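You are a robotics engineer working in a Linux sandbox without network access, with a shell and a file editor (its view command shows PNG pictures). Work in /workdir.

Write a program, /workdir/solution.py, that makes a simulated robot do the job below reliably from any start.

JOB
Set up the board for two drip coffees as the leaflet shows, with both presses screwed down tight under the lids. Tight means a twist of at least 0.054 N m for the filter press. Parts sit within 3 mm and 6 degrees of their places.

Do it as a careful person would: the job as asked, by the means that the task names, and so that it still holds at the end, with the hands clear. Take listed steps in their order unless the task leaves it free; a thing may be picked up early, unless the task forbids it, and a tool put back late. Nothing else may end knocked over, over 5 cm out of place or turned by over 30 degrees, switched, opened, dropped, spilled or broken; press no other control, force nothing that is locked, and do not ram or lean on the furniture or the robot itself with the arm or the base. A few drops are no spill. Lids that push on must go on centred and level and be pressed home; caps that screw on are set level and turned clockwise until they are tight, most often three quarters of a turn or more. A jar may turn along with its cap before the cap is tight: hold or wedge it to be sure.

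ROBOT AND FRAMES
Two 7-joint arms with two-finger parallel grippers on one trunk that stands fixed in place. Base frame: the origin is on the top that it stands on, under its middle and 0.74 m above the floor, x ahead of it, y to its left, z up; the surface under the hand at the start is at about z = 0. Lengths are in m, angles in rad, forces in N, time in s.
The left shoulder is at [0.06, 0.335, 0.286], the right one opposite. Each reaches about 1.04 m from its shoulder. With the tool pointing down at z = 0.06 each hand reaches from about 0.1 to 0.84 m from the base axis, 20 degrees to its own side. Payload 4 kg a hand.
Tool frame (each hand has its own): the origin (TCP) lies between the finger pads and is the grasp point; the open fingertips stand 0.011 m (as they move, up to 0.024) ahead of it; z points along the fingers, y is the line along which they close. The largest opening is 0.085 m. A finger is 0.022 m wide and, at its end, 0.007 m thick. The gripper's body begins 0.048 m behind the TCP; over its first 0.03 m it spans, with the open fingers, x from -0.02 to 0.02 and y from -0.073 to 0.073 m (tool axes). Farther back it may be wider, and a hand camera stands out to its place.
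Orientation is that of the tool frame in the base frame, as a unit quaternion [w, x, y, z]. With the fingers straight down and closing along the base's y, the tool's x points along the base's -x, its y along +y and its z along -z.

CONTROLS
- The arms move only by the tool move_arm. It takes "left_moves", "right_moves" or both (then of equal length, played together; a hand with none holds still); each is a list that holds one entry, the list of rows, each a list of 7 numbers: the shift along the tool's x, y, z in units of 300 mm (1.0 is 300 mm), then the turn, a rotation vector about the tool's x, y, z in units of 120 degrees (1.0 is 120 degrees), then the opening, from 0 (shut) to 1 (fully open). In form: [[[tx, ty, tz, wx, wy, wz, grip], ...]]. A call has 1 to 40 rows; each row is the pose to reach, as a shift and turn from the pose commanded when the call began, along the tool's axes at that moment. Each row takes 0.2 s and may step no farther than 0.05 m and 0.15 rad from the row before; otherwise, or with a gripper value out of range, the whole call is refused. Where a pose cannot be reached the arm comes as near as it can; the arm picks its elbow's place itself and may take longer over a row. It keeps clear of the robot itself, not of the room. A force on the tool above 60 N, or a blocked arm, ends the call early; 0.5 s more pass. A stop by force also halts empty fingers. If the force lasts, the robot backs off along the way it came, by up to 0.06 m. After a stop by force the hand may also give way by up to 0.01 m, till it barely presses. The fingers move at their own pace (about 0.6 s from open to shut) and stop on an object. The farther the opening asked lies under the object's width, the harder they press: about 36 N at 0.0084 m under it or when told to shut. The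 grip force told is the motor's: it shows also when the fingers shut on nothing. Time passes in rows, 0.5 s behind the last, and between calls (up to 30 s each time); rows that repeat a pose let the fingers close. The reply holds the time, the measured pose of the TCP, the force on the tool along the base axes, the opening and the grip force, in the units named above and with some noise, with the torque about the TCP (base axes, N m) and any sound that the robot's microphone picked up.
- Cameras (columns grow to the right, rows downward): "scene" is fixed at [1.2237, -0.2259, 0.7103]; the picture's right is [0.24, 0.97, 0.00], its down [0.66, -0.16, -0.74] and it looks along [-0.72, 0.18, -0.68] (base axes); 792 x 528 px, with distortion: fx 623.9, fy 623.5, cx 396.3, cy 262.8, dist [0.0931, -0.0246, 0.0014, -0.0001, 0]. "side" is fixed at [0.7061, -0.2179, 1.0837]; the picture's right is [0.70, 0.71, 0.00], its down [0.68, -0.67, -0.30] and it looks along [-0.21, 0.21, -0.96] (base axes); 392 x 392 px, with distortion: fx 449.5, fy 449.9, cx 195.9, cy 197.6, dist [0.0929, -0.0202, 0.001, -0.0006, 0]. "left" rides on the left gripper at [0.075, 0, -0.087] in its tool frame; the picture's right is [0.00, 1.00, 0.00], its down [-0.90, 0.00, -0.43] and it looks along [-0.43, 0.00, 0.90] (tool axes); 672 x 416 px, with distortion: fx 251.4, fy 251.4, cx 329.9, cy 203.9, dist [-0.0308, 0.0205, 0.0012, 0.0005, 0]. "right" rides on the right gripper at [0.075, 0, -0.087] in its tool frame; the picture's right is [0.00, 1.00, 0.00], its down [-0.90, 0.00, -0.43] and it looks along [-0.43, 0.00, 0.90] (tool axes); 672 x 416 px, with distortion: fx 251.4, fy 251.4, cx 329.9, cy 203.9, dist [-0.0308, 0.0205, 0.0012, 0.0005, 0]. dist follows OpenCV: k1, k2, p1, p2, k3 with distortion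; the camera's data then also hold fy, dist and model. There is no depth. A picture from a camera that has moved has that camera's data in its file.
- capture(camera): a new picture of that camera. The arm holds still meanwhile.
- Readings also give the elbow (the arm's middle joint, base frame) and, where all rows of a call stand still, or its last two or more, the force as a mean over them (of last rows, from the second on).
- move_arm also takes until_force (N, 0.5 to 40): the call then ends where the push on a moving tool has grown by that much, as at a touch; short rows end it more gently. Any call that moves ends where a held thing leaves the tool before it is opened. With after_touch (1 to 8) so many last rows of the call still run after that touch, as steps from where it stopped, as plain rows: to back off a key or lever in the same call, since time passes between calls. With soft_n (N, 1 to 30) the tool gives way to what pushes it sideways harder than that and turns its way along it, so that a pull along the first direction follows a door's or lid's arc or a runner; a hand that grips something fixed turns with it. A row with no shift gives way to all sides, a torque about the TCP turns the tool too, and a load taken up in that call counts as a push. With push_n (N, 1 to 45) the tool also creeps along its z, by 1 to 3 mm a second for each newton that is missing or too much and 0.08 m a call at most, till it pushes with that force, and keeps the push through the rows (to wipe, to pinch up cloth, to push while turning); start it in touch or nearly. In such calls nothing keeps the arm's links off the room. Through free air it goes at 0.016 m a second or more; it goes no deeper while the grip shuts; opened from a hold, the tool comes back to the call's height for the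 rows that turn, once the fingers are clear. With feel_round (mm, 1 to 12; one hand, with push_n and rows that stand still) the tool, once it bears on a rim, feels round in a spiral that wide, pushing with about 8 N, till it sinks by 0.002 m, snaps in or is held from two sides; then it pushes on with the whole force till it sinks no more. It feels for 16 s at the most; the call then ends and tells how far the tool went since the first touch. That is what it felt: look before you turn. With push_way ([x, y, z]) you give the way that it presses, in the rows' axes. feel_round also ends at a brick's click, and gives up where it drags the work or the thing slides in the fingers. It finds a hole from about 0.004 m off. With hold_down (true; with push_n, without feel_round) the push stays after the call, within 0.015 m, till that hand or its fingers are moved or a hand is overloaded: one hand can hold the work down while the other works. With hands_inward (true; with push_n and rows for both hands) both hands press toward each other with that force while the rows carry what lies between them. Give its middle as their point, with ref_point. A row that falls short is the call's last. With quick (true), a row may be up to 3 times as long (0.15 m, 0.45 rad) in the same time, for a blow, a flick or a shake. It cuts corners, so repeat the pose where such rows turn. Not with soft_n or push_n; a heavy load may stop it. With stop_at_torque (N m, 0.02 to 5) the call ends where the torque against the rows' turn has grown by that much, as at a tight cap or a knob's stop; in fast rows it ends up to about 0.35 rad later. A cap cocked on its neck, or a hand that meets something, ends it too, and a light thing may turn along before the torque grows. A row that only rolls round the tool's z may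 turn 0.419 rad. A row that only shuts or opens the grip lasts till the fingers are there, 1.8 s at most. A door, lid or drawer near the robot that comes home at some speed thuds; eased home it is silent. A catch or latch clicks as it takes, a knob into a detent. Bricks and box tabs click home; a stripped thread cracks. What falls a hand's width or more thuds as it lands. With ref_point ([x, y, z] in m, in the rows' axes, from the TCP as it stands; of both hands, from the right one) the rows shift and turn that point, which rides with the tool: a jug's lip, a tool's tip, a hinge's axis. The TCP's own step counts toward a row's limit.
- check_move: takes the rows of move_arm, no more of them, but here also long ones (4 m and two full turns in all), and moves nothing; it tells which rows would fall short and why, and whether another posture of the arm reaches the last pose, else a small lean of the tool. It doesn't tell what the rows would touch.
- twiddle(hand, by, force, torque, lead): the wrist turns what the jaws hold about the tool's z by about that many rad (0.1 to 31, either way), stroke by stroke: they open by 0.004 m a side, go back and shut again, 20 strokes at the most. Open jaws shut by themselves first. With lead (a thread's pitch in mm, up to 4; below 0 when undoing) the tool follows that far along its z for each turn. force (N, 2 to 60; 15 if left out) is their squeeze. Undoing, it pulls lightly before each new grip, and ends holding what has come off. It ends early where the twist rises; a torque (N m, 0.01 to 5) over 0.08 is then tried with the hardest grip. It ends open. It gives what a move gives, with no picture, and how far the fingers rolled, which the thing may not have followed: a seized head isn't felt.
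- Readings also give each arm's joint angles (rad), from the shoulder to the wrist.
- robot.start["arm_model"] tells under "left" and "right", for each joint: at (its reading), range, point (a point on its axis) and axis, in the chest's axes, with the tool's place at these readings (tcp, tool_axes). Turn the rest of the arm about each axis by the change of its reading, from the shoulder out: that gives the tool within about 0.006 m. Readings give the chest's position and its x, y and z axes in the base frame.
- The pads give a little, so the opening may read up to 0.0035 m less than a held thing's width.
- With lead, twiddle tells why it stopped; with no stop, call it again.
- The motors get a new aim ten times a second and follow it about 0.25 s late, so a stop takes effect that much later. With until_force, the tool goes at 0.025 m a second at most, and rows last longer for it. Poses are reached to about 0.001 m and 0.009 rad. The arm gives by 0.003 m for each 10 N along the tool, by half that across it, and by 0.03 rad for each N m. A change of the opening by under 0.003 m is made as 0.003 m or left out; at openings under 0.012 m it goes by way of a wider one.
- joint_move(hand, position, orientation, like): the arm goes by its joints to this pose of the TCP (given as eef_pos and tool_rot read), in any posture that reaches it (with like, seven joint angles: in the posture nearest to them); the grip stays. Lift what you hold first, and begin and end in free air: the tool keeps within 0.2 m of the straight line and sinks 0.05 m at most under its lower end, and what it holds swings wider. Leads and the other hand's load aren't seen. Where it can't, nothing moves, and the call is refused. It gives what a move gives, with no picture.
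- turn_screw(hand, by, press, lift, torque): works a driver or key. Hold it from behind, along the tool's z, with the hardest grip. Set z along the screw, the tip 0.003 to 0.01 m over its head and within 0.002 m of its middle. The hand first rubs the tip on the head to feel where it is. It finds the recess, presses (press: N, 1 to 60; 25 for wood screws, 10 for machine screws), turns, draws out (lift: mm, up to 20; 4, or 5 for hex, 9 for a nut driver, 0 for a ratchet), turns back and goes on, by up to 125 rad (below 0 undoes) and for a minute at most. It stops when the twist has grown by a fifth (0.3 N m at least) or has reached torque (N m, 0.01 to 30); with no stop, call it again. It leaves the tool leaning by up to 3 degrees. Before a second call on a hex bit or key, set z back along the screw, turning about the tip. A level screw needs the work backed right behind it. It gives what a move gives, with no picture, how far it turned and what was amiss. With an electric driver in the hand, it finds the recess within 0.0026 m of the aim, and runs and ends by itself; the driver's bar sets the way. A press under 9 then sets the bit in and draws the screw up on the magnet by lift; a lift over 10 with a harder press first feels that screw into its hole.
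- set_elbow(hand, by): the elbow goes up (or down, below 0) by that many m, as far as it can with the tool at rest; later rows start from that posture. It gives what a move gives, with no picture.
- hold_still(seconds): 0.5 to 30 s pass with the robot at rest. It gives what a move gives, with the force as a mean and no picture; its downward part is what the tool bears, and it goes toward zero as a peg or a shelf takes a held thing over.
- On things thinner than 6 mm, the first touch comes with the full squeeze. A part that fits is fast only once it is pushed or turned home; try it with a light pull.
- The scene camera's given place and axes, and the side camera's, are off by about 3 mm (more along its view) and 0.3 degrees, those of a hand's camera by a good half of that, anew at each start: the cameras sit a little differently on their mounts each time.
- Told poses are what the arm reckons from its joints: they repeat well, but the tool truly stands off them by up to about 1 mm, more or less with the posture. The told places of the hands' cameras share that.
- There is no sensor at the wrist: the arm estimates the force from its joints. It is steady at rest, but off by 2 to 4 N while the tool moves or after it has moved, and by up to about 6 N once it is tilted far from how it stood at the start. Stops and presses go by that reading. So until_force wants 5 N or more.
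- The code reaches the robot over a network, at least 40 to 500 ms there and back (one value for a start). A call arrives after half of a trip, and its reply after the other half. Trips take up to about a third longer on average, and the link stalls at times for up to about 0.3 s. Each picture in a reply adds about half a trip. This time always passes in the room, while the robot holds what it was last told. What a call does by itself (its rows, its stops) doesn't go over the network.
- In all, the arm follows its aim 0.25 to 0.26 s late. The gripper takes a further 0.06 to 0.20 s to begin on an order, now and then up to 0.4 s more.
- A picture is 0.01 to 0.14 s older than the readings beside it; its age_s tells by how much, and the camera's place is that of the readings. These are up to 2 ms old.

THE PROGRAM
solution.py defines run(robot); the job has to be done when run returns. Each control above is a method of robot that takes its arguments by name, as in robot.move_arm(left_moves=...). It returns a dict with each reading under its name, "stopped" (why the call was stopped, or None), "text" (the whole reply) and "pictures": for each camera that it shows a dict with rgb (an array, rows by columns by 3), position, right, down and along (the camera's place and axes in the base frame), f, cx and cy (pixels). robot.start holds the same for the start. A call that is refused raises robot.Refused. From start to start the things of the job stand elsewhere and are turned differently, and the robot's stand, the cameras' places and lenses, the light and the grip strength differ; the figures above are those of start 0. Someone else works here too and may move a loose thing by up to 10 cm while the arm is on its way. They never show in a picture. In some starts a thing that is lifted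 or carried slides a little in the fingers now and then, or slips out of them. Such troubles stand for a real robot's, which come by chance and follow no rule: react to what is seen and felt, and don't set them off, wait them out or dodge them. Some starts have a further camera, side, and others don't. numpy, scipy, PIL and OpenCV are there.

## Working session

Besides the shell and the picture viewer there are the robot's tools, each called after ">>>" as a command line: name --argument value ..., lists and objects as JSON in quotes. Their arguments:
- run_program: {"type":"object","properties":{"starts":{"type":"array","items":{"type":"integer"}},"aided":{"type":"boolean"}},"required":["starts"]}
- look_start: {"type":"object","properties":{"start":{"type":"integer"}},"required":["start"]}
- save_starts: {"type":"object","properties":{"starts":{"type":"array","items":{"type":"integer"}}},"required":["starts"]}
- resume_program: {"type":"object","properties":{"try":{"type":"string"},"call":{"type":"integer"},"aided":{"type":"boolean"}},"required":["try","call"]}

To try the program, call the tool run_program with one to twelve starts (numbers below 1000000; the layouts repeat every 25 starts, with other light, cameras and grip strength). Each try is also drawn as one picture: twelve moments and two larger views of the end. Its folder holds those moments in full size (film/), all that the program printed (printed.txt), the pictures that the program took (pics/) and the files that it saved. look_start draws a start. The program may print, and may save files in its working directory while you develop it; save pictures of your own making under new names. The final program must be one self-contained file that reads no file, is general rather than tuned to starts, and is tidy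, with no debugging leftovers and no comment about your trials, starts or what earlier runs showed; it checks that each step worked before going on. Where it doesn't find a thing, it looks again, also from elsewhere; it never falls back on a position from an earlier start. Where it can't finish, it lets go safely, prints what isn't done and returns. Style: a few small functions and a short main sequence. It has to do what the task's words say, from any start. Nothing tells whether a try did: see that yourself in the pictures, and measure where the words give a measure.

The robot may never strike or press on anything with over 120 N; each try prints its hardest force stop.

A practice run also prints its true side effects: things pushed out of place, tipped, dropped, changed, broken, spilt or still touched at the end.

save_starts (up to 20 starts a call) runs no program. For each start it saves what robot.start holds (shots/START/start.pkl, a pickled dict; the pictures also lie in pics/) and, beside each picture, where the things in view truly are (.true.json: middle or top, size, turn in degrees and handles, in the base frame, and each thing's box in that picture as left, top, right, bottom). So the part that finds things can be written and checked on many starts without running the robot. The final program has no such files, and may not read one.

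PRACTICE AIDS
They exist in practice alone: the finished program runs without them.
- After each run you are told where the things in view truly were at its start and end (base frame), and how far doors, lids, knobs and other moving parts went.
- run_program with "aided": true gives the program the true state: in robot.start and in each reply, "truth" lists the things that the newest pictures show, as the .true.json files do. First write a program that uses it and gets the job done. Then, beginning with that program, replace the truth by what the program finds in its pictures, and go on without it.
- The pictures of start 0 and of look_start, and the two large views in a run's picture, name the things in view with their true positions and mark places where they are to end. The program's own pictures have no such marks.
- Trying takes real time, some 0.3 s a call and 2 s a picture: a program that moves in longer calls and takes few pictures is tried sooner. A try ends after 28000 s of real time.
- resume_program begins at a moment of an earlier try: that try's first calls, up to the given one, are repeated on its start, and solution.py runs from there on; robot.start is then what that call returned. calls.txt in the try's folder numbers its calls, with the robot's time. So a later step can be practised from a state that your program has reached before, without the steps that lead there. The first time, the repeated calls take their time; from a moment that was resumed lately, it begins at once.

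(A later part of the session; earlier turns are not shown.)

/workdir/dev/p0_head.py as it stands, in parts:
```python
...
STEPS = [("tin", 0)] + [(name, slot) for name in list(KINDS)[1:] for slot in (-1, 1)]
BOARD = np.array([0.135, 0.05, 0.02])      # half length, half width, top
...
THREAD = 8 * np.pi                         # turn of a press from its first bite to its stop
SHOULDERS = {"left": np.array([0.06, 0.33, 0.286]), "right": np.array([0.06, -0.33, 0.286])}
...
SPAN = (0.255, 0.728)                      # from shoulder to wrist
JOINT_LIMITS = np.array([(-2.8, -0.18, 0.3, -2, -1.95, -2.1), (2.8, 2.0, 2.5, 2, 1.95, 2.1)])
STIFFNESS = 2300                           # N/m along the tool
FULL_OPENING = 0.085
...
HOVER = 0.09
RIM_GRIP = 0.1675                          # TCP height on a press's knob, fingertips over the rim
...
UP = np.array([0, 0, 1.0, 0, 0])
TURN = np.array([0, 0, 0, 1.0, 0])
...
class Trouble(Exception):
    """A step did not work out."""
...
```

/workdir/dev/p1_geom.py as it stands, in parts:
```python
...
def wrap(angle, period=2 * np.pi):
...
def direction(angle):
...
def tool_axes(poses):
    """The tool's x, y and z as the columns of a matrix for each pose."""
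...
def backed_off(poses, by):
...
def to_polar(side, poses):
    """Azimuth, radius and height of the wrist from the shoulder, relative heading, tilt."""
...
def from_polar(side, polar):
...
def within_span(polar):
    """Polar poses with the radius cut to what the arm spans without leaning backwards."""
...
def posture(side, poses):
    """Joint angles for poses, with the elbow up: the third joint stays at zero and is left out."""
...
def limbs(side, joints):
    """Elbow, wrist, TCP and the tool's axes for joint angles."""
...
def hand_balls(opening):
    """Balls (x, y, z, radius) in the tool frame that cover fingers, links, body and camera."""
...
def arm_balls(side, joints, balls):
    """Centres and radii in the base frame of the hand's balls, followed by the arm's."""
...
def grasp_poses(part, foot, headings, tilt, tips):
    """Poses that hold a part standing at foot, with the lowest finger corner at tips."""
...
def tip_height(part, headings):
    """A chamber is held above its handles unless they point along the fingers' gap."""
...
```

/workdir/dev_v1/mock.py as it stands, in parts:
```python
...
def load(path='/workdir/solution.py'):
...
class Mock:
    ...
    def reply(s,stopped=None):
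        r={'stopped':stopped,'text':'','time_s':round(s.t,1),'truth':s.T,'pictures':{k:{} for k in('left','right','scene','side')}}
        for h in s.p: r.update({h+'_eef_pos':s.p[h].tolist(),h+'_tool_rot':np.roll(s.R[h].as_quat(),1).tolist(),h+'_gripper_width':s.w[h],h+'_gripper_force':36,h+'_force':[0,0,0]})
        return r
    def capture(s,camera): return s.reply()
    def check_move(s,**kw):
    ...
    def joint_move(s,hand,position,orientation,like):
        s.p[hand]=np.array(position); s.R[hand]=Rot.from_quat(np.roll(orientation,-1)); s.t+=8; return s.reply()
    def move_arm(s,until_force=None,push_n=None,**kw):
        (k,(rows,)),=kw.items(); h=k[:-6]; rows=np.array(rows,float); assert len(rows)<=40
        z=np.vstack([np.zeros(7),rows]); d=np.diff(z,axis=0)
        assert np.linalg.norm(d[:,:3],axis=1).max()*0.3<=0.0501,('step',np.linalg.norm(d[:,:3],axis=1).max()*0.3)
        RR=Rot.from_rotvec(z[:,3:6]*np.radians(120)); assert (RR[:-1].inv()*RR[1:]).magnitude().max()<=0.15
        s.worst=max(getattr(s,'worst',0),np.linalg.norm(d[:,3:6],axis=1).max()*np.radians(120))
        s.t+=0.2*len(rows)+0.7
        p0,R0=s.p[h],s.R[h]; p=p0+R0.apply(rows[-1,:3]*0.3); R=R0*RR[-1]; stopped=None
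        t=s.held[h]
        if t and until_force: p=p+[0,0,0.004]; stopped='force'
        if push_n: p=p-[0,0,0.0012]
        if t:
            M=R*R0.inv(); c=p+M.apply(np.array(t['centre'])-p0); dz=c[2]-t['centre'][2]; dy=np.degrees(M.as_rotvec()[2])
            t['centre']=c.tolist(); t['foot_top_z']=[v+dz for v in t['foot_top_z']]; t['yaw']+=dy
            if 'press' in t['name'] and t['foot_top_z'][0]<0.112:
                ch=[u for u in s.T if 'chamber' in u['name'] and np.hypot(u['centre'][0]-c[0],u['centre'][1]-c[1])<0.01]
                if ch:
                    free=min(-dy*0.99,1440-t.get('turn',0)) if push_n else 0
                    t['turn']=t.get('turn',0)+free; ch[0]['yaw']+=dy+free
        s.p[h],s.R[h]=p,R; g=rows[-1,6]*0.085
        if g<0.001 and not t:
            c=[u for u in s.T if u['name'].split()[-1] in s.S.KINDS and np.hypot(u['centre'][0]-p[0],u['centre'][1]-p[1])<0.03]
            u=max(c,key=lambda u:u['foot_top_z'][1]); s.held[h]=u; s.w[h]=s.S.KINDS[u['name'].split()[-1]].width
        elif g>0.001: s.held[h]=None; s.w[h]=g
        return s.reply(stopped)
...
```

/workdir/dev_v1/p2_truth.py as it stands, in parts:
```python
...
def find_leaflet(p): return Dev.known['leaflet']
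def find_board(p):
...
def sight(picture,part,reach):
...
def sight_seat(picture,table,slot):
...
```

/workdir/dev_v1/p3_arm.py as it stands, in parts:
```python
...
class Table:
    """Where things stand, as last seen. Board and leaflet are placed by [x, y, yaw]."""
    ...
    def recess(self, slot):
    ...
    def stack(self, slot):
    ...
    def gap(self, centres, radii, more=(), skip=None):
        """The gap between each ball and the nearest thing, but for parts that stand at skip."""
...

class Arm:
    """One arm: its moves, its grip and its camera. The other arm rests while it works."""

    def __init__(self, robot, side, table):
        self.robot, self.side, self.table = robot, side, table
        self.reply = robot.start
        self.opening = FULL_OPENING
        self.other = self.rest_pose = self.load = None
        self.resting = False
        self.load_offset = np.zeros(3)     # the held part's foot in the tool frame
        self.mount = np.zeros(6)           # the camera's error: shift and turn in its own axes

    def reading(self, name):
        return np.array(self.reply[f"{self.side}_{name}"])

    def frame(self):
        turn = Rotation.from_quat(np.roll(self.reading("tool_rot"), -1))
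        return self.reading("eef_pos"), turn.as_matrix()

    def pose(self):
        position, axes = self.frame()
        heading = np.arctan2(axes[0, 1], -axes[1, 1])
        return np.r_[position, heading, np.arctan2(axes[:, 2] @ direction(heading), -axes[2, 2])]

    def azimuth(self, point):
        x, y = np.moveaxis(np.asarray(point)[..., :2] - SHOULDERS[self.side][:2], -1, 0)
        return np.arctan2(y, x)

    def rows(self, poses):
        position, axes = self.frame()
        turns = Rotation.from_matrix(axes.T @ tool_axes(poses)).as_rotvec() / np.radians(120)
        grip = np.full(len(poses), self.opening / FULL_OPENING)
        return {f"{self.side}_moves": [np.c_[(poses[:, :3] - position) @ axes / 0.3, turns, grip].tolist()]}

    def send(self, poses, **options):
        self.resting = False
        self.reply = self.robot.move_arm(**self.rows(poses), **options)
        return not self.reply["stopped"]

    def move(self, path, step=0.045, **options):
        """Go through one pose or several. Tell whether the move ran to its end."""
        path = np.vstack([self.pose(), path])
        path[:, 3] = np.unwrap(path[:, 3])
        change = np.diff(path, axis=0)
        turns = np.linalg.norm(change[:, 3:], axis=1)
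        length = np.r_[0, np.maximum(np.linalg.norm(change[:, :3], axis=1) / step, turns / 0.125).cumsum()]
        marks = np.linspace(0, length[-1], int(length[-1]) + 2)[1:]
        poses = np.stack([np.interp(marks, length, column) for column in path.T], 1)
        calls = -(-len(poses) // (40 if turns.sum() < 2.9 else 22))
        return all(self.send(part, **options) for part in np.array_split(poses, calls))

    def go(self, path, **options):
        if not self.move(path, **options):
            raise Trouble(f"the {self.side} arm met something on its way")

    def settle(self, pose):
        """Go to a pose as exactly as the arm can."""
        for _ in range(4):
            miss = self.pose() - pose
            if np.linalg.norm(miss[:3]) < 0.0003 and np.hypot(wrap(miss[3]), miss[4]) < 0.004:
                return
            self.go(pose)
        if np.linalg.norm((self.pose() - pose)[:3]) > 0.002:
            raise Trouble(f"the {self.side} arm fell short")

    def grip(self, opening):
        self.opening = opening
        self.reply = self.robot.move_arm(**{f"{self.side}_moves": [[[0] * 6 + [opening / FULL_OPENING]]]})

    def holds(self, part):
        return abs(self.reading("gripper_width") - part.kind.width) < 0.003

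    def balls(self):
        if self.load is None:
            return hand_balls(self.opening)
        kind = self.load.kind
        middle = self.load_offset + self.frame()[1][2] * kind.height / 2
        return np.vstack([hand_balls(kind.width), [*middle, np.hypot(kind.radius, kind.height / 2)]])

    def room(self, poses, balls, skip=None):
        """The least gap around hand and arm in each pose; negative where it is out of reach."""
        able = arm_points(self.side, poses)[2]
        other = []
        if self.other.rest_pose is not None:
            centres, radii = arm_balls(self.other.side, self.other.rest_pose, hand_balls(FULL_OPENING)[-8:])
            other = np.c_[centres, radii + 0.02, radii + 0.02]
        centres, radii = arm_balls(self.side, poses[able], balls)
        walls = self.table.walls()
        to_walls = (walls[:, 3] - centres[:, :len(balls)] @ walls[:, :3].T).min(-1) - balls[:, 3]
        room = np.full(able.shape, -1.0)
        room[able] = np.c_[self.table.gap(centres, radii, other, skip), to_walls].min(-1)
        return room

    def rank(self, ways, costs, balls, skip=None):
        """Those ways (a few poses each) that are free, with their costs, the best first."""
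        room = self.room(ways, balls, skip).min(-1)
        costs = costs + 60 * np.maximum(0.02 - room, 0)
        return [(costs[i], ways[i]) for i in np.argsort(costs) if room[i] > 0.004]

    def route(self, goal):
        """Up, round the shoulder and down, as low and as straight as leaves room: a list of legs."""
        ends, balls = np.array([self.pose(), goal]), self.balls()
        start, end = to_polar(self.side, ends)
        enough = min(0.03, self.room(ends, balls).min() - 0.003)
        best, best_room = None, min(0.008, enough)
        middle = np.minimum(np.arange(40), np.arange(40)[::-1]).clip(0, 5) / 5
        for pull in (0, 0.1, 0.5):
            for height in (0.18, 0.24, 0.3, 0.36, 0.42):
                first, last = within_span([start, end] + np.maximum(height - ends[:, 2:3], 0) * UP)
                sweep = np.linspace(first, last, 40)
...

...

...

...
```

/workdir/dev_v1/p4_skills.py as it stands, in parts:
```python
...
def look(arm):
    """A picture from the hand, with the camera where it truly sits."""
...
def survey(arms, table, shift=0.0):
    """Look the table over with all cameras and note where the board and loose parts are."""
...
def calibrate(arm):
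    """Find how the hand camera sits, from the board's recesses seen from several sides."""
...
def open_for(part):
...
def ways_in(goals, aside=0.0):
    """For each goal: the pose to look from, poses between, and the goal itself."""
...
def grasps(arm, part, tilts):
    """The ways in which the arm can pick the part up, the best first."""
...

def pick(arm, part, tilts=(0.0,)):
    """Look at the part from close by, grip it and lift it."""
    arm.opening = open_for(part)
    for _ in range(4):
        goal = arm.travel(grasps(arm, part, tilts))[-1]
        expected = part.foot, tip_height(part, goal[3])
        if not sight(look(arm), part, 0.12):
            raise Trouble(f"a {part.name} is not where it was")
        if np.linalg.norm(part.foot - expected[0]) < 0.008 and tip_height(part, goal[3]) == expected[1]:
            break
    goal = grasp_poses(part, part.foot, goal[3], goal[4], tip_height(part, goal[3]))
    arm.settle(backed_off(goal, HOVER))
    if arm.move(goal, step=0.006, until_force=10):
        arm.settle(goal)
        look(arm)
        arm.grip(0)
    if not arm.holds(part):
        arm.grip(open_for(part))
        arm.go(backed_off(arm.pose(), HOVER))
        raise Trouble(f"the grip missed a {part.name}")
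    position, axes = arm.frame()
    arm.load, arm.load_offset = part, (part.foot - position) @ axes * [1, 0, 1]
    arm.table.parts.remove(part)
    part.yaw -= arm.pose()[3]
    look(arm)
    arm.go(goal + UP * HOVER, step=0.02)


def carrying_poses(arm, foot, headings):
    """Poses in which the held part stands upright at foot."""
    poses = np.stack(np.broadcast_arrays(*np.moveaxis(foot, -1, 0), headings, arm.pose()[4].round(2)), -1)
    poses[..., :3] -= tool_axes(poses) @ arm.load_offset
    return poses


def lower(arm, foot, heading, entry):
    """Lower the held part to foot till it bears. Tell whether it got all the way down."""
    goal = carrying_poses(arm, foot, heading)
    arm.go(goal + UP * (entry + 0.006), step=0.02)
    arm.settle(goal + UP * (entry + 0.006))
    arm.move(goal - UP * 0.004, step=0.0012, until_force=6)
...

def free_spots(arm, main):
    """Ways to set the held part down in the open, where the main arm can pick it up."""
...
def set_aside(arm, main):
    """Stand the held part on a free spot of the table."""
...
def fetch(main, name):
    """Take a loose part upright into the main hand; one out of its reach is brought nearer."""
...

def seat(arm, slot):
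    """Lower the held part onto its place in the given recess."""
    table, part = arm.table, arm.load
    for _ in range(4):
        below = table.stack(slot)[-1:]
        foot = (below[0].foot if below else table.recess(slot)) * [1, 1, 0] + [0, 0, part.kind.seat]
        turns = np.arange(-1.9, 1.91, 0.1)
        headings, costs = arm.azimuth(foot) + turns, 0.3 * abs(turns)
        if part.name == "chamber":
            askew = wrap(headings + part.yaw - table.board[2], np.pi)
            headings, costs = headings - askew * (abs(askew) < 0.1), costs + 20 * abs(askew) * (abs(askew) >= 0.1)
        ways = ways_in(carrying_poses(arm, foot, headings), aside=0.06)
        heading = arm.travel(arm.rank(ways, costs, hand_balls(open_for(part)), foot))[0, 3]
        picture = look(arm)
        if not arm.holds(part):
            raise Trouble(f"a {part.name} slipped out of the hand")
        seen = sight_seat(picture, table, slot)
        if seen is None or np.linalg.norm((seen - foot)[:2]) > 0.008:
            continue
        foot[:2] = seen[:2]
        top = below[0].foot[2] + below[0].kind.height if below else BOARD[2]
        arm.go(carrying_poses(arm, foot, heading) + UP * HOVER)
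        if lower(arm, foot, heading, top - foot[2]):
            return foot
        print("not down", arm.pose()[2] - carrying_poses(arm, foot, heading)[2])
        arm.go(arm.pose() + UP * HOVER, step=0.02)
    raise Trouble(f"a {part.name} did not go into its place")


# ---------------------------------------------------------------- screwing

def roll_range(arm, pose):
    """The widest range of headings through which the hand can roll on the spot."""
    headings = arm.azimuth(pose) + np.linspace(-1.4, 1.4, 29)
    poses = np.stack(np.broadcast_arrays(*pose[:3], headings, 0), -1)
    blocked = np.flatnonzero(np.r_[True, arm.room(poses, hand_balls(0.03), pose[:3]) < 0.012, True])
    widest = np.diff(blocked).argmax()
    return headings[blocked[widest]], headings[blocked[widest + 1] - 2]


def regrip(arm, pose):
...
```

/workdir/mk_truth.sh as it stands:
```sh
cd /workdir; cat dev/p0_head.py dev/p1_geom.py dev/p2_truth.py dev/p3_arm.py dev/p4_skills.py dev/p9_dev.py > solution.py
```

```bash
cd /workdir && sed -i 's/-0.18, 0.3, -2/-0.18, 0.28, -2/' dev/p0_head.py && python3 - <<'EOF'
s=open('dev/p3_arm.py').read()
a=s.index('class Arm:')
s=s[:a]+'''class Arm:
    """One arm: its moves, its grip and its camera. The other arm rests while it works."""

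    def __init__(self, robot, side, table):
        self.robot, self.side, self.table = robot, side, table
        self.reply = robot.start
        self.aim = None                    # the pose last commanded, which rows start from
        self.opening = FULL_OPENING
        self.other = self.load = None
        self.resting = False
        self.load_offset = np.zeros(3)     # the held part's foot in the tool frame
        self.mount = np.zeros(6)           # the camera's error: shift and turn in its own axes

    def reading(self, name):
        return np.array(self.reply[f"{self.side}_{name}"])

    def pose(self):
        axes = Rotation.from_quat(np.roll(self.reading("tool_rot"), -1)).as_matrix()
        heading = np.arctan2(axes[0, 1], -axes[1, 1])
        return np.r_[self.reading("eef_pos"), heading, np.arctan2(axes[:, 2] @ direction(heading), -axes[2, 2])]

    def azimuth(self, point):
        x, y = np.moveaxis(np.asarray(point)[..., :2] - SHOULDERS[self.side][:2], -1, 0)
        return np.arctan2(y, x)

    def rows(self, poses):
        axes = tool_axes(self.aim)
        turns = Rotation.from_matrix(axes.T @ tool_axes(poses)).as_rotvec() / np.radians(120)
        grip = np.full(len(poses), self.opening / FULL_OPENING)
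        return {f"{self.side}_moves": [np.c_[(poses[:, :3] - self.aim[:3]) @ axes / 0.3, turns, grip].tolist()]}

    def move(self, path, step=0.045, **options):
        """Take the tool straight through one pose or several. Tell whether it got to the end."""
        self.resting = False
        path = np.vstack([self.aim, path])
        path[:, 3] = np.unwrap(path[:, 3])
        change = np.diff(path, axis=0)
        turns = np.linalg.norm(change[:, 3:], axis=1)
        length = np.r_[0, np.maximum(np.linalg.norm(change[:, :3], axis=1) / step, turns / 0.125).cumsum()]
        marks = np.linspace(0, length[-1], int(length[-1]) + 2)[1:]
        poses = np.stack([np.interp(marks, length, column) for column in path.T], 1)
        for part in np.array_split(poses, -(-len(poses) // (40 if turns.sum() < 2.9 else 22))):
            self.reply = self.robot.move_arm(**self.rows(part), **options)
            if self.reply["stopped"]:
                line = np.linspace(self.aim, part[-1], 1000)
                miss = line - self.pose()
                self.aim = line[(np.linalg.norm(miss[:, :3], axis=1) + 0.02 * abs(wrap(miss[:, 3]))).argmin()]
                return False
            self.aim = part[-1]
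        return True

    def go(self, path, **options):
        if not self.move(path, **options):
            raise Trouble(f"the {self.side} arm was stopped on its way")

    def swing(self, joints):
        """Go to a posture by the joints, which keeps the elbow up."""
        _, _, (tcp,), (axes,) = limbs(self.side, joints[None])
        mirror = np.sign(SHOULDERS[self.side][1])
        like = np.insert(joints * [-mirror, 1, 1, mirror, 1, mirror], 2, 0)
        orientation = np.roll(Rotation.from_matrix(axes).as_quat(), 1)
        self.reply = self.robot.joint_move(hand=self.side, position=tcp.tolist(),
                                           orientation=orientation.tolist(), like=like.tolist())
        self.aim, self.resting = self.pose(), False
        if self.reply["stopped"]:
            raise Trouble(f"the {self.side} arm was stopped on its way")

    def grip(self, opening):
        self.opening = opening
        self.reply = self.robot.move_arm(**self.rows(self.aim[None]))

    def holds(self, part):
        return abs(self.reading("gripper_width") - part.kind.width) < 0.003

    def balls(self):
        if self.load is None:
            return hand_balls(self.opening)
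        kind = self.load.kind
        middle = self.load_offset + tool_axes(self.aim)[2] * kind.height / 2
        return np.vstack([hand_balls(kind.width), [*middle, np.hypot(kind.radius, kind.height / 2)]])

    def room(self, joints, balls, skip=None):
        """The least gap around hand and arm in each posture; negative where it can't be taken."""
        other = []
        if self.other.aim is not None:
            other_joints = posture(self.other.side, self.other.aim[None])
            (centres,), radii = arm_balls(self.other.side, other_joints, hand_balls(FULL_OPENING)[-8:])
            other = np.c_[centres, radii + 0.02, radii + 0.02]
        able = ((joints > JOINT_LIMITS[0]) & (joints < JOINT_LIMITS[1])).all(1)
        room = np.full(len(joints), -1.0)
        if able.any():
            centres, radii = arm_balls(self.side, joints[able], balls)
            walls = self.table.walls()
            to_walls = (walls[:, 3] - centres[:, :len(balls)] @ walls[:, :3].T).min(-1) - balls[:, 3]
            room[able] = np.c_[self.table.gap(centres, radii, other, skip), to_walls].min(1)
        return room

    def rank(self, ways, costs, balls, skip=None):
        """Those ways (a few poses each) that are free, with their costs, the best first."""
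        room = self.room(posture(self.side, ways.reshape(-1, 5)), balls, skip).reshape(len(ways), -1).min(1)
        costs = costs + 60 * np.maximum(0.02 - room, 0)
        return [(costs[i], ways[i]) for i in np.argsort(costs) if room[i] > 0.004]

    def route(self, goal):
        """Up, round the shoulder and down, as low and as straight as leaves room."""
        ends, balls = np.array([self.aim, goal]), self.balls()
        polar = to_polar(self.side, ends)
        enough = min(0.03, self.room(posture(self.side, ends), balls).min() - 0.003)
        best, best_room = None, min(0.008, enough)
        for pull in (0, 0.1, 0.5):
            for height in (0.18, 0.24, 0.3, 0.36, 0.42):
                tops = polar + np.maximum(height - ends[:, 2:3], 0) * UP
                up, down = (from_polar(self.side, within_span(np.linspace(*leg, 10))) for leg in zip(polar, tops))
                vias = within_span(tops)[[0, 0, 1, 1] if pull else [0, 1]]
                vias[1:-1, 1] -= pull
                vias = posture(self.side, from_polar(self.side, within_span(vias)))
                sweep = np.linspace(vias[:-1], vias[1:], 30).reshape(-1, 6)
                room = self.room(np.vstack([posture(self.side, np.vstack([up, down])), sweep]), balls).min()
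                if room > best_room:
                    best, best_room = (up, vias, down[::-1]), room
                if room >= enough:
                    return best
        return best

    def follow(self, up, vias, down):
        if np.ptp(up, axis=0).max() > 0.004:
            self.go(up)
        for first, last in zip(vias, vias[1:]):
            for joints in np.linspace(first, last, int(np.linalg.norm((last - first)[:5]) / 1.1) + 2)[1:]:
                self.swing(joints)
        self.aim = down[0]
        if np.ptp(down, axis=0).max() > 0:
            self.go(down)

    def travel(self, ranked):
        """Go to the first pose of the best way that can be followed, and return that way."""
        if self.other.aim is not None:
            self.other.rest()
        for _, way in ranked[:12]:
            try:
                if route := self.route(way[0]):
                    self.follow(*route)
                    if not self.robot.check_move(**self.rows(way)).get(f"{self.side} hand would fall short"):
                        return way
            except self.robot.Refused as refusal:
                print("REFUSED", refusal)
                continue
        raise Trouble(f"the {self.side} arm finds no way")

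    def unfold(self):
        """Turn the camera outwards, so that the wrist can roll either way, and go to rest."""
        position = self.pose()[:3] * [1, 1, 0] + [0, 0, 0.36]
        self.swing(posture(self.side, np.r_[position, self.azimuth(position), 0][None])[0])
        self.rest()

    def rest(self):
        """Wait high up, clear of the table and of the other arm."""
        if not self.resting:
            poses = from_polar(self.side, [(a, 0.27, 0.58, 0, np.pi / 2) for a in np.linspace(-0.9, 0.9, 13)])
            self.travel(self.rank(poses[:, None], abs(wrap(poses[:, 3])), self.balls()))
            self.resting = True


'''
open('dev/p3_arm.py','w').write(s)

s=open('dev/p4_skills.py').read()
a=s.index('def pick('); b=s.index('def free_spots')
s=s[:a]+'''def pick(arm, part, tilts=(0.0,)):
    """Look at the part from close by, grip it and lift it."""
    arm.opening = open_for(part)
    for _ in range(4):
        goal = arm.travel(grasps(arm, part, tilts))[-1]
        arm.grip(open_for(part))
        expected = part.foot, tip_height(part, goal[3])
        if not sight(look(arm), part, 0.12):
            raise Trouble(f"a {part.name} is not where it was")
        if np.linalg.norm(part.foot - expected[0]) < 0.008 and tip_height(part, goal[3]) == expected[1]:
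            break
        print("MOVED", part.name, part.foot - expected[0])
    goal = grasp_poses(part, part.foot, goal[3], goal[4], tip_height(part, goal[3]))
    arm.go(backed_off(goal, HOVER - 0.015))
    if arm.move(goal, step=0.006, until_force=10):
        look(arm)
        arm.grip(0)
    if not arm.holds(part):
        arm.grip(open_for(part))
        arm.go(backed_off(goal, HOVER))
        raise Trouble(f"the grip missed a {part.name}")
    arm.load, arm.load_offset = part, (part.foot - goal[:3]) @ tool_axes(goal) * [1, 0, 1]
    arm.table.parts.remove(part)
    part.yaw -= goal[3]
    look(arm)
    arm.go(goal + UP * HOVER, step=0.02)
    look(arm)


def carrying_poses(arm, foot, headings):
    """Poses in which the held part stands upright at foot."""
    poses = np.stack(np.broadcast_arrays(*np.moveaxis(foot, -1, 0), headings, arm.aim[4]), -1)
    poses[..., :3] -= tool_axes(poses) @ arm.load_offset
    return poses


def lower(arm, foot, heading, entry):
    """Lower the held part to foot till it bears. Tell whether it got all the way down."""
    goal = carrying_poses(arm, foot, heading)
    arm.go(goal + UP * (entry + 0.012), step=0.02)
    look(arm)
    arm.move(goal - UP * 0.005, step=0.0015, until_force=6)
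    print("lowered", arm.load.name, ((arm.pose() - goal)[:3] * 1000).round(1), arm.reading("force"))
    return arm.pose()[2] - goal[2] < 0.003


def release(arm, foot, slot=None):
    part = arm.load
    part.foot, part.slot, part.yaw = foot, slot, part.yaw + arm.aim[3]
    arm.table.parts.append(part)
    arm.load = None
    arm.grip(open_for(part))
    arm.go(arm.aim + UP * HOVER, step=0.02)


'''+s[b:]
a=s.index('def seat(')
s=s[:a]+'''def seat(arm, slot):
    """Lower the held part onto its place in the given recess."""
    table, part = arm.table, arm.load
    for _ in range(3):
        below = table.stack(slot)[-1:]
        foot = (below[0].foot if below else table.recess(slot)) * [1, 1, 0] + [0, 0, part.kind.seat]
        turns = np.arange(-1.9, 1.91, 0.1)
        headings, costs = arm.azimuth(foot) + turns, 0.3 * abs(turns)
        if part.name == "chamber":
            askew = wrap(headings + part.yaw - table.board[2], np.pi)
            headings, costs = headings - askew * (abs(askew) < 0.1), costs + 20 * abs(askew) * (abs(askew) >= 0.1)
        ways = ways_in(carrying_poses(arm, foot, headings), aside=0.06)
        heading = arm.travel(arm.rank(ways, costs, hand_balls(open_for(part)), foot))[0, 3]
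        picture = look(arm)
        if not arm.holds(part):
            raise Trouble(f"a {part.name} slipped out of the hand")
        seen = sight_seat(picture, table, slot)
        if seen is None or np.linalg.norm((seen - foot)[:2]) > 0.008:
            continue
        foot[:2] = (seen if part.name == "press" else (seen + table.recess(slot)) / 2)[:2]
        top = below[0].foot[2] + below[0].kind.height if below else BOARD[2]
        arm.go(carrying_poses(arm, foot, heading) + UP * HOVER)
        if lower(arm, foot, heading, top - foot[2]):
            return foot
        arm.go(carrying_poses(arm, foot, heading) + UP * HOVER, step=0.02)
        break
    raise Trouble(f"a {part.name} did not go into its place")


# ---------------------------------------------------------------- screwing

def roll_range(arm, pose):
    """The widest range of headings through which the hand can roll on the spot."""
    headings = arm.azimuth(pose) + np.linspace(-1.9, 1.9, 39)
    joints = posture(arm.side, np.stack(np.broadcast_arrays(*pose[:3], headings, 0), -1))
    blocked = np.flatnonzero(np.r_[True, arm.room(joints, hand_balls(0.03), pose[:3]) < 0.012, True])
    widest = np.diff(blocked).argmax()
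    return headings[blocked[widest]], headings[blocked[widest + 1] - 2]


def take_knob(arm, chamber, heading):
    """Take hold of the press's knob from above, at the given heading."""
    arm.grip(0.03)
    if arm.aim[2] < RIM_GRIP + 0.015:
        arm.go(np.r_[arm.aim[:2], RIM_GRIP + 0.018, arm.aim[3:]])
    pose = np.r_[chamber.foot[:2], RIM_GRIP, heading, 0]
    arm.travel([(0, np.array([pose + UP * 0.018, pose]))])
    arm.go(pose, step=0.006, until_force=10)
    arm.grip(0)
    return pose


def screw_down(arm, slot):
    """Screw the press in till it is tight, and keep the chamber's handles in line."""
    table = arm.table
    chamber, press = table.stack(slot)[-2:]
    low, high = roll_range(arm, np.r_[chamber.foot[:2], RIM_GRIP])
    pose, tight = None, 0
    give = 0.002 * direction(arm.azimuth(chamber.foot))
    while tight < 2:
        if press.turned > THREAD + 3:
            raise Trouble("a press does not come tight")
        stroke = np.clip(THREAD - 0.9 - press.turned, 0.15, high - low - 0.1)
        if pose is None or pose[3] - stroke < low:
            pose = take_knob(arm, chamber, high - 0.1)
            if not arm.holds(press):
                raise Trouble("the grip missed a press")
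        pressed = pose - np.r_[give, 0, 0] - UP * 15 / STIFFNESS
        arm.go(pressed, step=0.003)
        arm.go(np.linspace(pressed, pressed - stroke * (TURN + UP * 0.001 / (2 * np.pi)), 4))
        pushed, force = arm.pose(), arm.reading("force")
        give += 0.5 * (pushed - pose)[:3] * [1, 1, 0]
        pose[2:4] = pushed[2] + 0.0008, pose[3] - stroke
        arm.go(pose, step=0.003)
        before = chamber.yaw
        if not sight(look(arm), chamber, 0.006):
            raise Trouble("a chamber is out of sight")
        followed = (before - chamber.yaw + 0.15) % np.pi - 0.15
        press.turned += stroke - followed
        tight = tight + 1 if followed > 0.7 * stroke else 0
        back = wrap(table.board[2] + (0 if tight == 2 else 0.06) - chamber.yaw, np.pi)
        print("stroke", np.degrees([stroke, followed, press.turned, back]).round(1), ((pushed - pose)[:3] * 1000).round(1), (give * 1000).round(1), force, arm.reading("force"), round(pushed[2], 4), ((chamber.foot - table.recess(slot))[:2] * 1000).round(1))
        if abs(back) > 0.02:
            pose[3] += back
            arm.go(pose)
            sight(look(arm), chamber, 0.006)
    arm.grip(0.03)
    arm.go(pose + UP * HOVER, step=0.02)


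# ---------------------------------------------------------------- the job

def install(main, name, slot):
    table = main.table
    if name not in [p.name for p in table.stack(slot)]:
        fetch(main, name)
        part = main.load
        release(main, seat(main, slot), slot)
        seen = sight(look(main), part, 0.008)
        print(name, slot, seen, ((part.foot - table.recess(slot))[:2] * 1000).round(1))
    if name == "press":
        screw_down(main, slot)


def recover(main):
    """Stand down whatever is still held, and look the table over anew."""
    for arm in (main, main.other):
        if arm.load:
            look(arm)
            arm.robot.capture(camera="scene")
            if arm.holds(arm.load):
                set_aside(arm, main)
                return
            arm.load = None
            arm.grip(FULL_OPENING)
    survey([main.other, main], main.table)


def run(robot):
    pictures = list(robot.start["pictures"].values())
    free_points = [np.zeros(3), *SHOULDERS.values()] + [np.array(robot.start[f"{s}_eef_pos"]) for s in SHOULDERS]
    table = Table(find_leaflet(pictures), find_board(pictures), free_points)
    left, right = Arm(robot, "left", table), Arm(robot, "right", table)
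    left.other, right.other = right, left
    spans = {arm: [np.hypot(*(table.recess(s) - SHOULDERS[arm.side])[:2]) for s in (-1, 1)] for arm in (left, right)}
    main = min(spans, key=lambda arm: abs(np.array(spans[arm]) - 0.47).max())
    main.other.unfold()
    main.unfold()
    survey([main.other, main], table)
    calibrate(main)
    for name, slot in STEPS:
        for attempt in range(4):
            try:
                if attempt:
                    recover(main)
                install(main, name, slot)
                break
            except Trouble as trouble:
                print("TROUBLE", name, slot, trouble)
        else:
            return
    main.rest()
'''
open('dev/p4_skills.py','w').write(s)

s=open('dev/mock.py').read()
s=s.replace("s.p[hand]=np.array(position); s.R[hand]=Rot.from_quat(np.roll(orientation,-1)); s.t+=8; return s.reply()","""p0,R0=s.p[hand],s.R[hand]; p=np.array(position); R=Rot.from_quat(np.roll(orientation,-1)); t=s.held[hand]
        if t:
            M=R*R0.inv(); c=p+M.apply(np.array(t['centre'])-p0); dz=c[2]-t['centre'][2]; dy=np.degrees(M.as_rotvec()[2])
            t['centre']=c.tolist(); t['foot_top_z']=[v+dz for v in t['foot_top_z']]; t['yaw']+=dy
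        s.p[hand]=p; s.R[hand]=R; s.t+=2; return s.reply()""")
s=s.replace("if t and until_force: p=p+[0,0,0.004]; stopped='force'\n        if push_n: p=p-[0,0,0.0012]","""if t and until_force: p=p+[0,0,0.005]; stopped='force'
        push_n=bool(t) and 'press' in t['name'] and 0.09<t['foot_top_z'][0]<0.104""")
s=s.replace("r.update({h+'_eef_pos':s.p[h].tolist()","r.update({h+'_eef_pos':(s.p[h]+[0,0,max(0,0.1075-s.held[h]['foot_top_z'][0]) if s.held[h] and 'press' in s.held[h]['name'] and 0.09<s.held[h]['foot_top_z'][0]<0.108 and s.p[h][2]>0.155 and s.held[h].get('on') else 0]).tolist()")
s=s.replace("if ch:\n","if ch:\n                    t['on']=1\n")
open('dev/mock.py','w').write(s)
EOF
sh mk_truth.sh && python3 dev/mock.py 0
```

```text
0 836 4s 0.123 glass(0.78,0.13):l10/-0 plate(0.21,-0.13):r-10/-0 plate(0.70,0.04):l-0/-0 rroll3.8 press(0.84,-0.04):r30/-0 rroll3.8 lid(0.76,-0.13):r10/-0
     lowered tin [ 0.  0. -0.] [0 0 0]
     tin 0 True [-0.  0.]
     lowered glass [0. 0. 0.] [0 0 0]
     glass -1 True [-0. -0.]
     lowered glass [-0.  0. -0.] [0 0 0]
     TROUBLE glass 1 the right arm finds no way
     lowered glass [ 0. -0. -0.] [0 0 0]
     glass 1 True [0. 0.]
     lowered plate [ 0. -0. -0.] [0 0 0]
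     lowered plate [ 0. -0. -0.] [0 0 0]
     plate -1 True [-0. -0.]
     lowered plate [0. 0. 0.] [0 0 0]
     TROUBLE plate 1 the right arm finds no way
     lowered plate [ 0. -0. -0.] [0 0 0]
     plate 1 True [0. 0.]
     lowered chamber [ 0.  0. -0.] [0 0 0]
     chamber -1 True [-0. -0.]
     lowered chamber [ 0.  0. -0.] [0 0 0]
     chamber 1 True [0. 0.]
     lowered press [-0. -0.  0.] [0 0 0]
     press -1 True [-0. -0.]
     stroke [212.    2.1 209.9   5.6] [-1.6 -1.2 -0.8] [0.8 0.6 0. ] [0 0 0] [0 0 0] 0.1675 [-0. -0.]
     stroke [212.    2.1 419.7   2.1] [-0.8 -0.6 -0.8] [0.4 0.3 0. ] [0 0 0] [0 0 0] 0.1667 [-0. -0.]
     stroke [212.    2.1 629.6   2.1] [-0.4 -0.3 -0.8] [0.2 0.1 0. ] [0 0 0] [0 0 0] 0.1667 [-0. -0.]
     stroke [212.    2.1 839.5   2.1] [-0.2 -0.1 -0.8] [0.1 0.1 0. ] [0 0 0] [0 0 0] 0.1667 [-0. -0.]
     stroke [ 212.     2.1 1049.4    2.1] [-0.1 -0.1 -0.8] [0.1 0.  0. ] [0 0 0] [0 0 0] 0.1667 [-0. -0.]
     stroke [ 212.     2.1 1259.2    2.1] [-0.1 -0.  -0.8] [0. 0. 0.] [0 0 0] [0 0 0] 0.1667 [-0. -0.]
     stroke [1.2920e+02 1.3000e+00 1.3871e+03 1.3000e+00] [-0.  -0.  -0.8] [0. 0. 0.] [0 0 0] [0 0 0] 0.1667 [-0. -0.]
     stroke [8.6000e+00 1.0000e-01 1.3957e+03 1.0000e-01] [-0.  -0.  -0.8] [0. 0. 0.] [0 0 0] [0 0 0] 0.1667 [-0. -0.]
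     stroke [8.6000e+00 1.0000e-01 1.4042e+03 2.0000e-01] [-0.  -0.  -0.8] [0. 0. 0.] [0 0 0] [0 0 0] 0.1667 [-0. -0.]
     stroke [8.6000e+00 1.0000e-01 1.4127e+03 3.0000e-01] [-0.  -0.  -0.8] [0. 0. 0.] [0 0 0] [0 0 0] 0.1667 [-0. -0.]
     stroke [8.6000e+00 1.0000e-01 1.4212e+03 3.0000e-01] [-0.  -0.  -0.8] [0. 0. 0.] [0 0 0] [0 0 0] 0.1667 [-0. -0.]
     stroke [8.6000e+00 1.0000e-01 1.4297e+03 4.0000e-01] [-0.  -0.  -0.8] [0. 0. 0.] [0 0 0] [0 0 0] 0.1667 [-0. -0.]
     stroke [8.6000e+00 1.0000e-01 1.4382e+03 5.0000e-01] [-0.  -0.  -0.8] [0. 0. 0.] [0 0 0] [0 0 0] 0.1667 [-0. -0.]
     stroke [   8.6    6.8 1440.     7.3] [-0.  -0.  -0.8] [0. 0. 0.] [0 0 0] [0 0 0] 0.1667 [-0. -0.]
     stroke [   8.6    8.6 1440.     5.2] [-0.  -0.  -0.8] [0. 0. 0.] [0 0 0] [0 0 0] 0.1667 [-0. -0.]
     lowered press [-0. -0. -0.] [0 0 0]
     lowered press [0. 0. 0.] [0 0 0]
     press 1 True [0. 0.]
     stroke [212.    2.1 209.9   5.6] [-1.8 -0.9 -0.8] [0.9 0.5 0. ] [0 0 0] [0 0 0] 0.1675 [0. 0.]
     stroke [212.    2.1 419.7   2.1] [-0.9 -0.5 -0.8] [0.4 0.2 0. ] [0 0 0] [0 0 0] 0.1667 [0. 0.]
     stroke [212.    2.1 629.6   2.1] [-0.4 -0.2 -0.8] [0.2 0.1 0. ] [0 0 0] [0 0 0] 0.1667 [0. 0.]
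     stroke [212.    2.1 839.5   2.1] [-0.2 -0.1 -0.8] [0.1 0.1 0. ] [0 0 0] [0 0 0] 0.1667 [0. 0.]
     stroke [ 212.     2.1 1049.4    2.1] [-0.1 -0.1 -0.8] [0.1 0.  0. ] [0 0 0] [0 0 0] 0.1667 [0. 0.]
     stroke [ 212.     2.1 1259.2    2.1] [-0.1 -0.  -0.8] [0. 0. 0.] [0 0 0] [0 0 0] 0.1667 [0. 0.]
     stroke [1.2920e+02 1.3000e+00 1.3871e+03 1.3000e+00] [-0.  -0.  -0.8] [0. 0. 0.] [0 0 0] [0 0 0] 0.1667 [0. 0.]
     stroke [8.6000e+00 1.0000e-01 1.3957e+03 1.0000e-01] [-0.  -0.  -0.8] [0. 0. 0.] [0 0 0] [0 0 0] 0.1667 [0. 0.]
     stroke [8.6000e+00 1.0000e-01 1.4042e+03 2.0000e-01] [-0.  -0.  -0.8] [0. 0. 0.] [0 0 0] [0 0 0] 0.1667 [0. 0.]
     stroke [8.6000e+00 1.0000e-01 1.4127e+03 3.0000e-01] [-0.  -0.  -0.8] [0. 0. 0.] [0 0 0] [0 0 0] 0.1667 [0. 0.]
     stroke [8.6000e+00 1.0000e-01 1.4212e+03 3.0000e-01] [-0.  -0.  -0.8] [0. 0. 0.] [0 0 0] [0 0 0] 0.1667 [0. 0.]
     stroke [8.6000e+00 1.0000e-01 1.4297e+03 4.0000e-01] [-0.  -0.  -0.8] [0. 0. 0.] [0 0 0] [0 0 0] 0.1667 [0. 0.]
     stroke [8.6000e+00 1.0000e-01 1.4382e+03 5.0000e-01] [-0.  -0.  -0.8] [0. 0. 0.] [0 0 0] [0 0 0] 0.1667 [0. 0.]
     stroke [   8.6    6.8 1440.     7.3] [-0.  -0.  -0.8] [0. 0. 0.] [0 0 0] [0 0 0] 0.1667 [0. 0.]
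     stroke [   8.6    8.6 1440.     5.2] [-0.  -0.  -0.8] [0. 0. 0.] [0 0 0] [0 0 0] 0.1667 [0. 0.]
     lowered lid [ 0.  0. -0.] [0 0 0]
     lid -1 True [-0. -0.]
     lowered lid [-0.  0. -0.] [0 0 0]
     lowered lid [0. 0. 0.] [0 0 0]
     lid 1 True [0. 0.]
     sim 836.0 real 4 cpu 4 {'joint_move': (118, 0), 'check_move': (86, 0), 'capture': (191, 0), 'move_arm': (390, 0)}
     
```

```bash
cd /workdir && cat > dev/dbg.py <<'EOF'
import sys,numpy as np
sys.path.insert(0,'/workdir/dev')
from mock import *
np.set_printoptions(precision=3,suppress=True,linewidth=200)
S=load(); m=Mock(int(sys.argv[1]),S)
ot=S.Arm.travel
def tr(arm,ranked):
    try: return ot(arm,ranked)
    except S.Trouble:
        print('NO WAY',arm.side,arm.aim,len(ranked),arm.load and arm.load.name)
        for c,w in ranked[:2]:
            ends=np.array([arm.aim,w[0]]); print(' goal',w[0],'room',arm.room(S.posture(arm.side,ends),arm.balls()),S.posture(arm.side,ends))
            orr=arm.room
            def room(j,b,skip=None):
                r=orr(j,b,skip)
                if len(j)>10: print('   ',len(j),r.argmin(),round(r.min(),3),j[r.argmin()])
                return r
            arm.room=room; arm.route(w[0]); del arm.room
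        raise SystemExit
S.Arm.travel=tr
S.run(m)
EOF
python3 dev/dbg.py 0 | tail -40
```

```text
lowered tin [ 0.  0. -0.] [0 0 0]
tin 0 True [-0.  0.]
lowered glass [0. 0. 0.] [0 0 0]
glass -1 True [-0. -0.]
lowered glass [-0.  0. -0.] [0 0 0]
NO WAY right [ 0.639 -0.33   0.866 -0.     1.571] 0 None
sim 150.7 real 1 cpu 2 {'joint_move': (42, 0), 'check_move': (25, 0), 'capture': (36, 0), 'move_arm': (47, 0)}
```

```bash
cd /workdir && python3 - <<'EOF'
s=open('dev/p3_arm.py').read()
s=s.replace("self.other = self.load = None","self.other = self.rest_pose = self.load = None")
s=s.replace("""        if self.other.aim is not None:
            other_joints = posture(self.other.side, self.other.aim[None])""","""        if self.other.rest_pose is not None:
            other_joints = posture(self.other.side, self.other.rest_pose[None])""")
s=s.replace("""        if self.other.aim is not None:
            self.other.rest()""","""        if self.other.rest_pose is not None:
            self.other.rest()""")
s=s.replace("            self.travel(self.rank(poses[:, None], abs(wrap(poses[:, 3])), self.balls()))","            self.rest_pose = self.travel(self.rank(poses[:, None], abs(wrap(poses[:, 3])), self.balls()))[0]")
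open('dev/p3_arm.py','w').write(s)
EOF
sh mk_truth.sh && python3 dev/mock.py $(seq 0 24)
```

```text
0 802 3s 0.123 glass(0.78,0.13):l10/-0 plate(0.21,-0.13):l0/-0 plate(0.70,0.04):l-0/-0 rroll3.8 press(0.84,-0.04):r30/-0 rroll3.8 lid(0.76,-0.13):r10/-0
1 756 3s 0.123 glass(0.71,-0.03):r10/-0 chamber(0.88,-0.15):r30/-0 rroll3.8 press(0.68,0.08):l-0/-0 rroll3.8 lid(0.80,0.04):l20/-0
2 734 3s 0.123 plate(0.83,0.22):l20/-0 chamber(0.92,-0.08):r38/-0 lroll3.8 lroll3.8 lid(0.74,-0.09):r10/-0
3 783 3s 0.123 glass(0.95,-0.00):l51/-0 chamber(0.16,0.22):r0/-14 lroll3.8 press(0.67,-0.17):r0/-0 lroll3.8 lid(0.77,-0.12):r10/-0
4 769 3s 0.123 glass(0.94,-0.05):r45/-0 plate(0.72,-0.02):r10/-0 rroll3.8 rroll3.8 lid(0.17,-0.15):l-0/-0 lid(0.83,0.12):l20/-0
5 790 3s 0.123 glass(0.74,0.10):l10/-0 chamber(0.98,-0.14):r45/-0 rroll3.8 press(0.14,-0.20):l0/21 rroll3.8 lid(0.89,0.09):l30/-0
6 829 3s 0.123 glass(0.72,0.10):l0/-0 plate(0.78,-0.26):r10/-0 chamber(0.71,-0.02):r10/-0 rroll3.8 press(0.86,0.07):l30/-0 rroll3.8 lid(0.04,-0.14):l0/-0 lid(0.87,-0.04):r30/-0
7 286 18s 0.000 tin(0.76,-0.06):r10/-0
     TROUBLE chamber 1 the right arm finds no way
     View left out: the right arm finds no way
     View left out: the right arm finds no way
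     View left out: the right arm finds no way
     View left out: the right arm finds no way
     TROUBLE chamber 1 the right arm finds no way
     View left out: the right arm finds no way
     View left out: the right arm finds no way
     View left out: the right arm finds no way
     View left out: the right arm finds no way
     View left out: the right arm finds no way
     TROUBLE chamber 1 the right arm finds no way
     View left out: the right arm finds no way
     View left out: the right arm finds no way
     View left out: the right arm finds no way
     View left out: the right arm finds no way
     View left out: the right arm finds no way
     TROUBLE chamber 1 the right arm finds no way
8 852 3s 0.123 glass(0.99,-0.07):r51/-0 plate(0.25,0.20):r0/-0 plate(0.90,0.23):l30/-0 chamber(0.74,-0.08):r10/-14 lroll3.8 lroll3.8 lid(0.07,0.19):r0/-62 lid(0.82,0.01):l20/-0
9 169 6s 0.000 glass(0.67,0.06):l0/-0 glass(-0.14,-0.07):r10/-69
     TROUBLE glass 1 the right arm finds no way
     TROUBLE glass 1 the right arm finds no way
     TROUBLE glass 1 the right arm finds no way
     TROUBLE glass 1 the right arm finds no way
10 742 3s 0.123 plate(0.18,-0.18):l-0/-0 chamber(0.76,0.03):l10/-0 rroll3.8 rroll3.8 lid(0.86,0.05):l30/-0
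11 773 3s 0.123 tin(0.28,-0.28):l0/-0 plate(0.67,0.04):l-0/-0 rroll3.8 press(0.78,0.16):l10/-0 rroll3.8 lid(0.84,-0.17):r20/-0
12 765 3s 0.123 plate(0.23,0.16):r-0/-0 plate(0.78,0.23):l10/-0 lroll3.8 press(0.72,0.08):l10/-0 lroll3.8 lid(0.72,-0.11):r0/-0
13 764 3s 0.123 glass(0.92,-0.08):r38/-0 plate(0.75,0.12):l10/-0 lroll3.8 press(0.22,0.22):r-0/-0 lroll3.8 lid(0.83,0.01):l30/-0
14 747 3s 0.123 chamber(0.77,0.05):r20/-7 rroll3.8 press(0.81,0.20):l20/-0 rroll3.8 lid(0.06,-0.10):l0/-0 lid(0.88,-0.03):r30/-0
15 933 4s 0.123 tin(0.64,0.24):l-0/-0 glass(0.58,0.36):l-0/-0 plate(0.52,0.53):l0/-0 chamber(0.67,0.54):l-0/-41 rroll2.5 press(0.65,0.42):l-0/-0 rroll3.8 lid(0.36,0.35):l0/-0 lid(-0.03,-0.14):r-10/34
16 767 3s 0.123 tin(0.09,-0.10):l0/-0 plate(0.19,-0.22):l0/-0 chamber(0.94,-0.06):r45/-0 rroll3.8 press(0.81,-0.04):r20/-0 rroll3.8
17 727 3s 0.123 glass(0.42,-0.48):r0/-0 plate(0.18,-0.36):l-10/96 lroll3.8 lroll3.8 lid(0.17,0.34):l-30/-0
     View left out: the left arm finds no way
18 899 4s 0.123 glass(0.23,-0.34):l0/-0 glass(0.23,0.47):l-10/-14 plate(0.26,-0.21):l-0/-0 rroll3.8 press(0.34,0.47):l0/-0 rroll3.8 lid(0.48,0.29):l-0/-0
     View left out: the left arm finds no way
     View left out: the right arm finds no way
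19 763 3s 0.123 tin(0.72,0.05):l10/-0 plate(0.68,-0.12):r-0/-0 chamber(0.99,0.10):l51/-0 lroll3.8 lroll3.8 lid(0.83,-0.19):r20/-0
20 798 3s 0.123 plate(0.15,0.17):r-0/-0 plate(0.93,0.08):l38/-0 chamber(0.86,-0.14):r30/-0 lroll3.8 press(0.67,-0.05):r-0/-0 lroll3.8 lid(0.77,0.22):l10/-0
21 904 4s 0.123 glass(0.51,0.29):l0/-0 plate(0.26,-0.38):r-10/-0 plate(0.18,0.39):r20/76 rroll2.0 rroll3.8 lid(0.31,0.57):l-0/-0 lid(0.19,-0.18):l0/-0
22 782 3s 0.123 glass(0.71,-0.03):r10/-0 plate(0.17,-0.14):l0/-0 chamber(0.63,0.11):l0/-0 rroll3.8 press(0.86,0.00):r30/-0 rroll3.8 lid(0.94,-0.20):r38/-0
23 755 3s 0.123 glass(0.71,0.04):r10/-0 chamber(0.82,0.01):r30/-0 rroll3.8 press(0.92,-0.17):r38/-0 rroll3.8 lid(0.93,0.12):l38/-0
24 701 3s 0.123 glass(0.89,0.12):l30/-0 plate(0.74,-0.03):r10/-0 rroll3.8 rroll3.8
```

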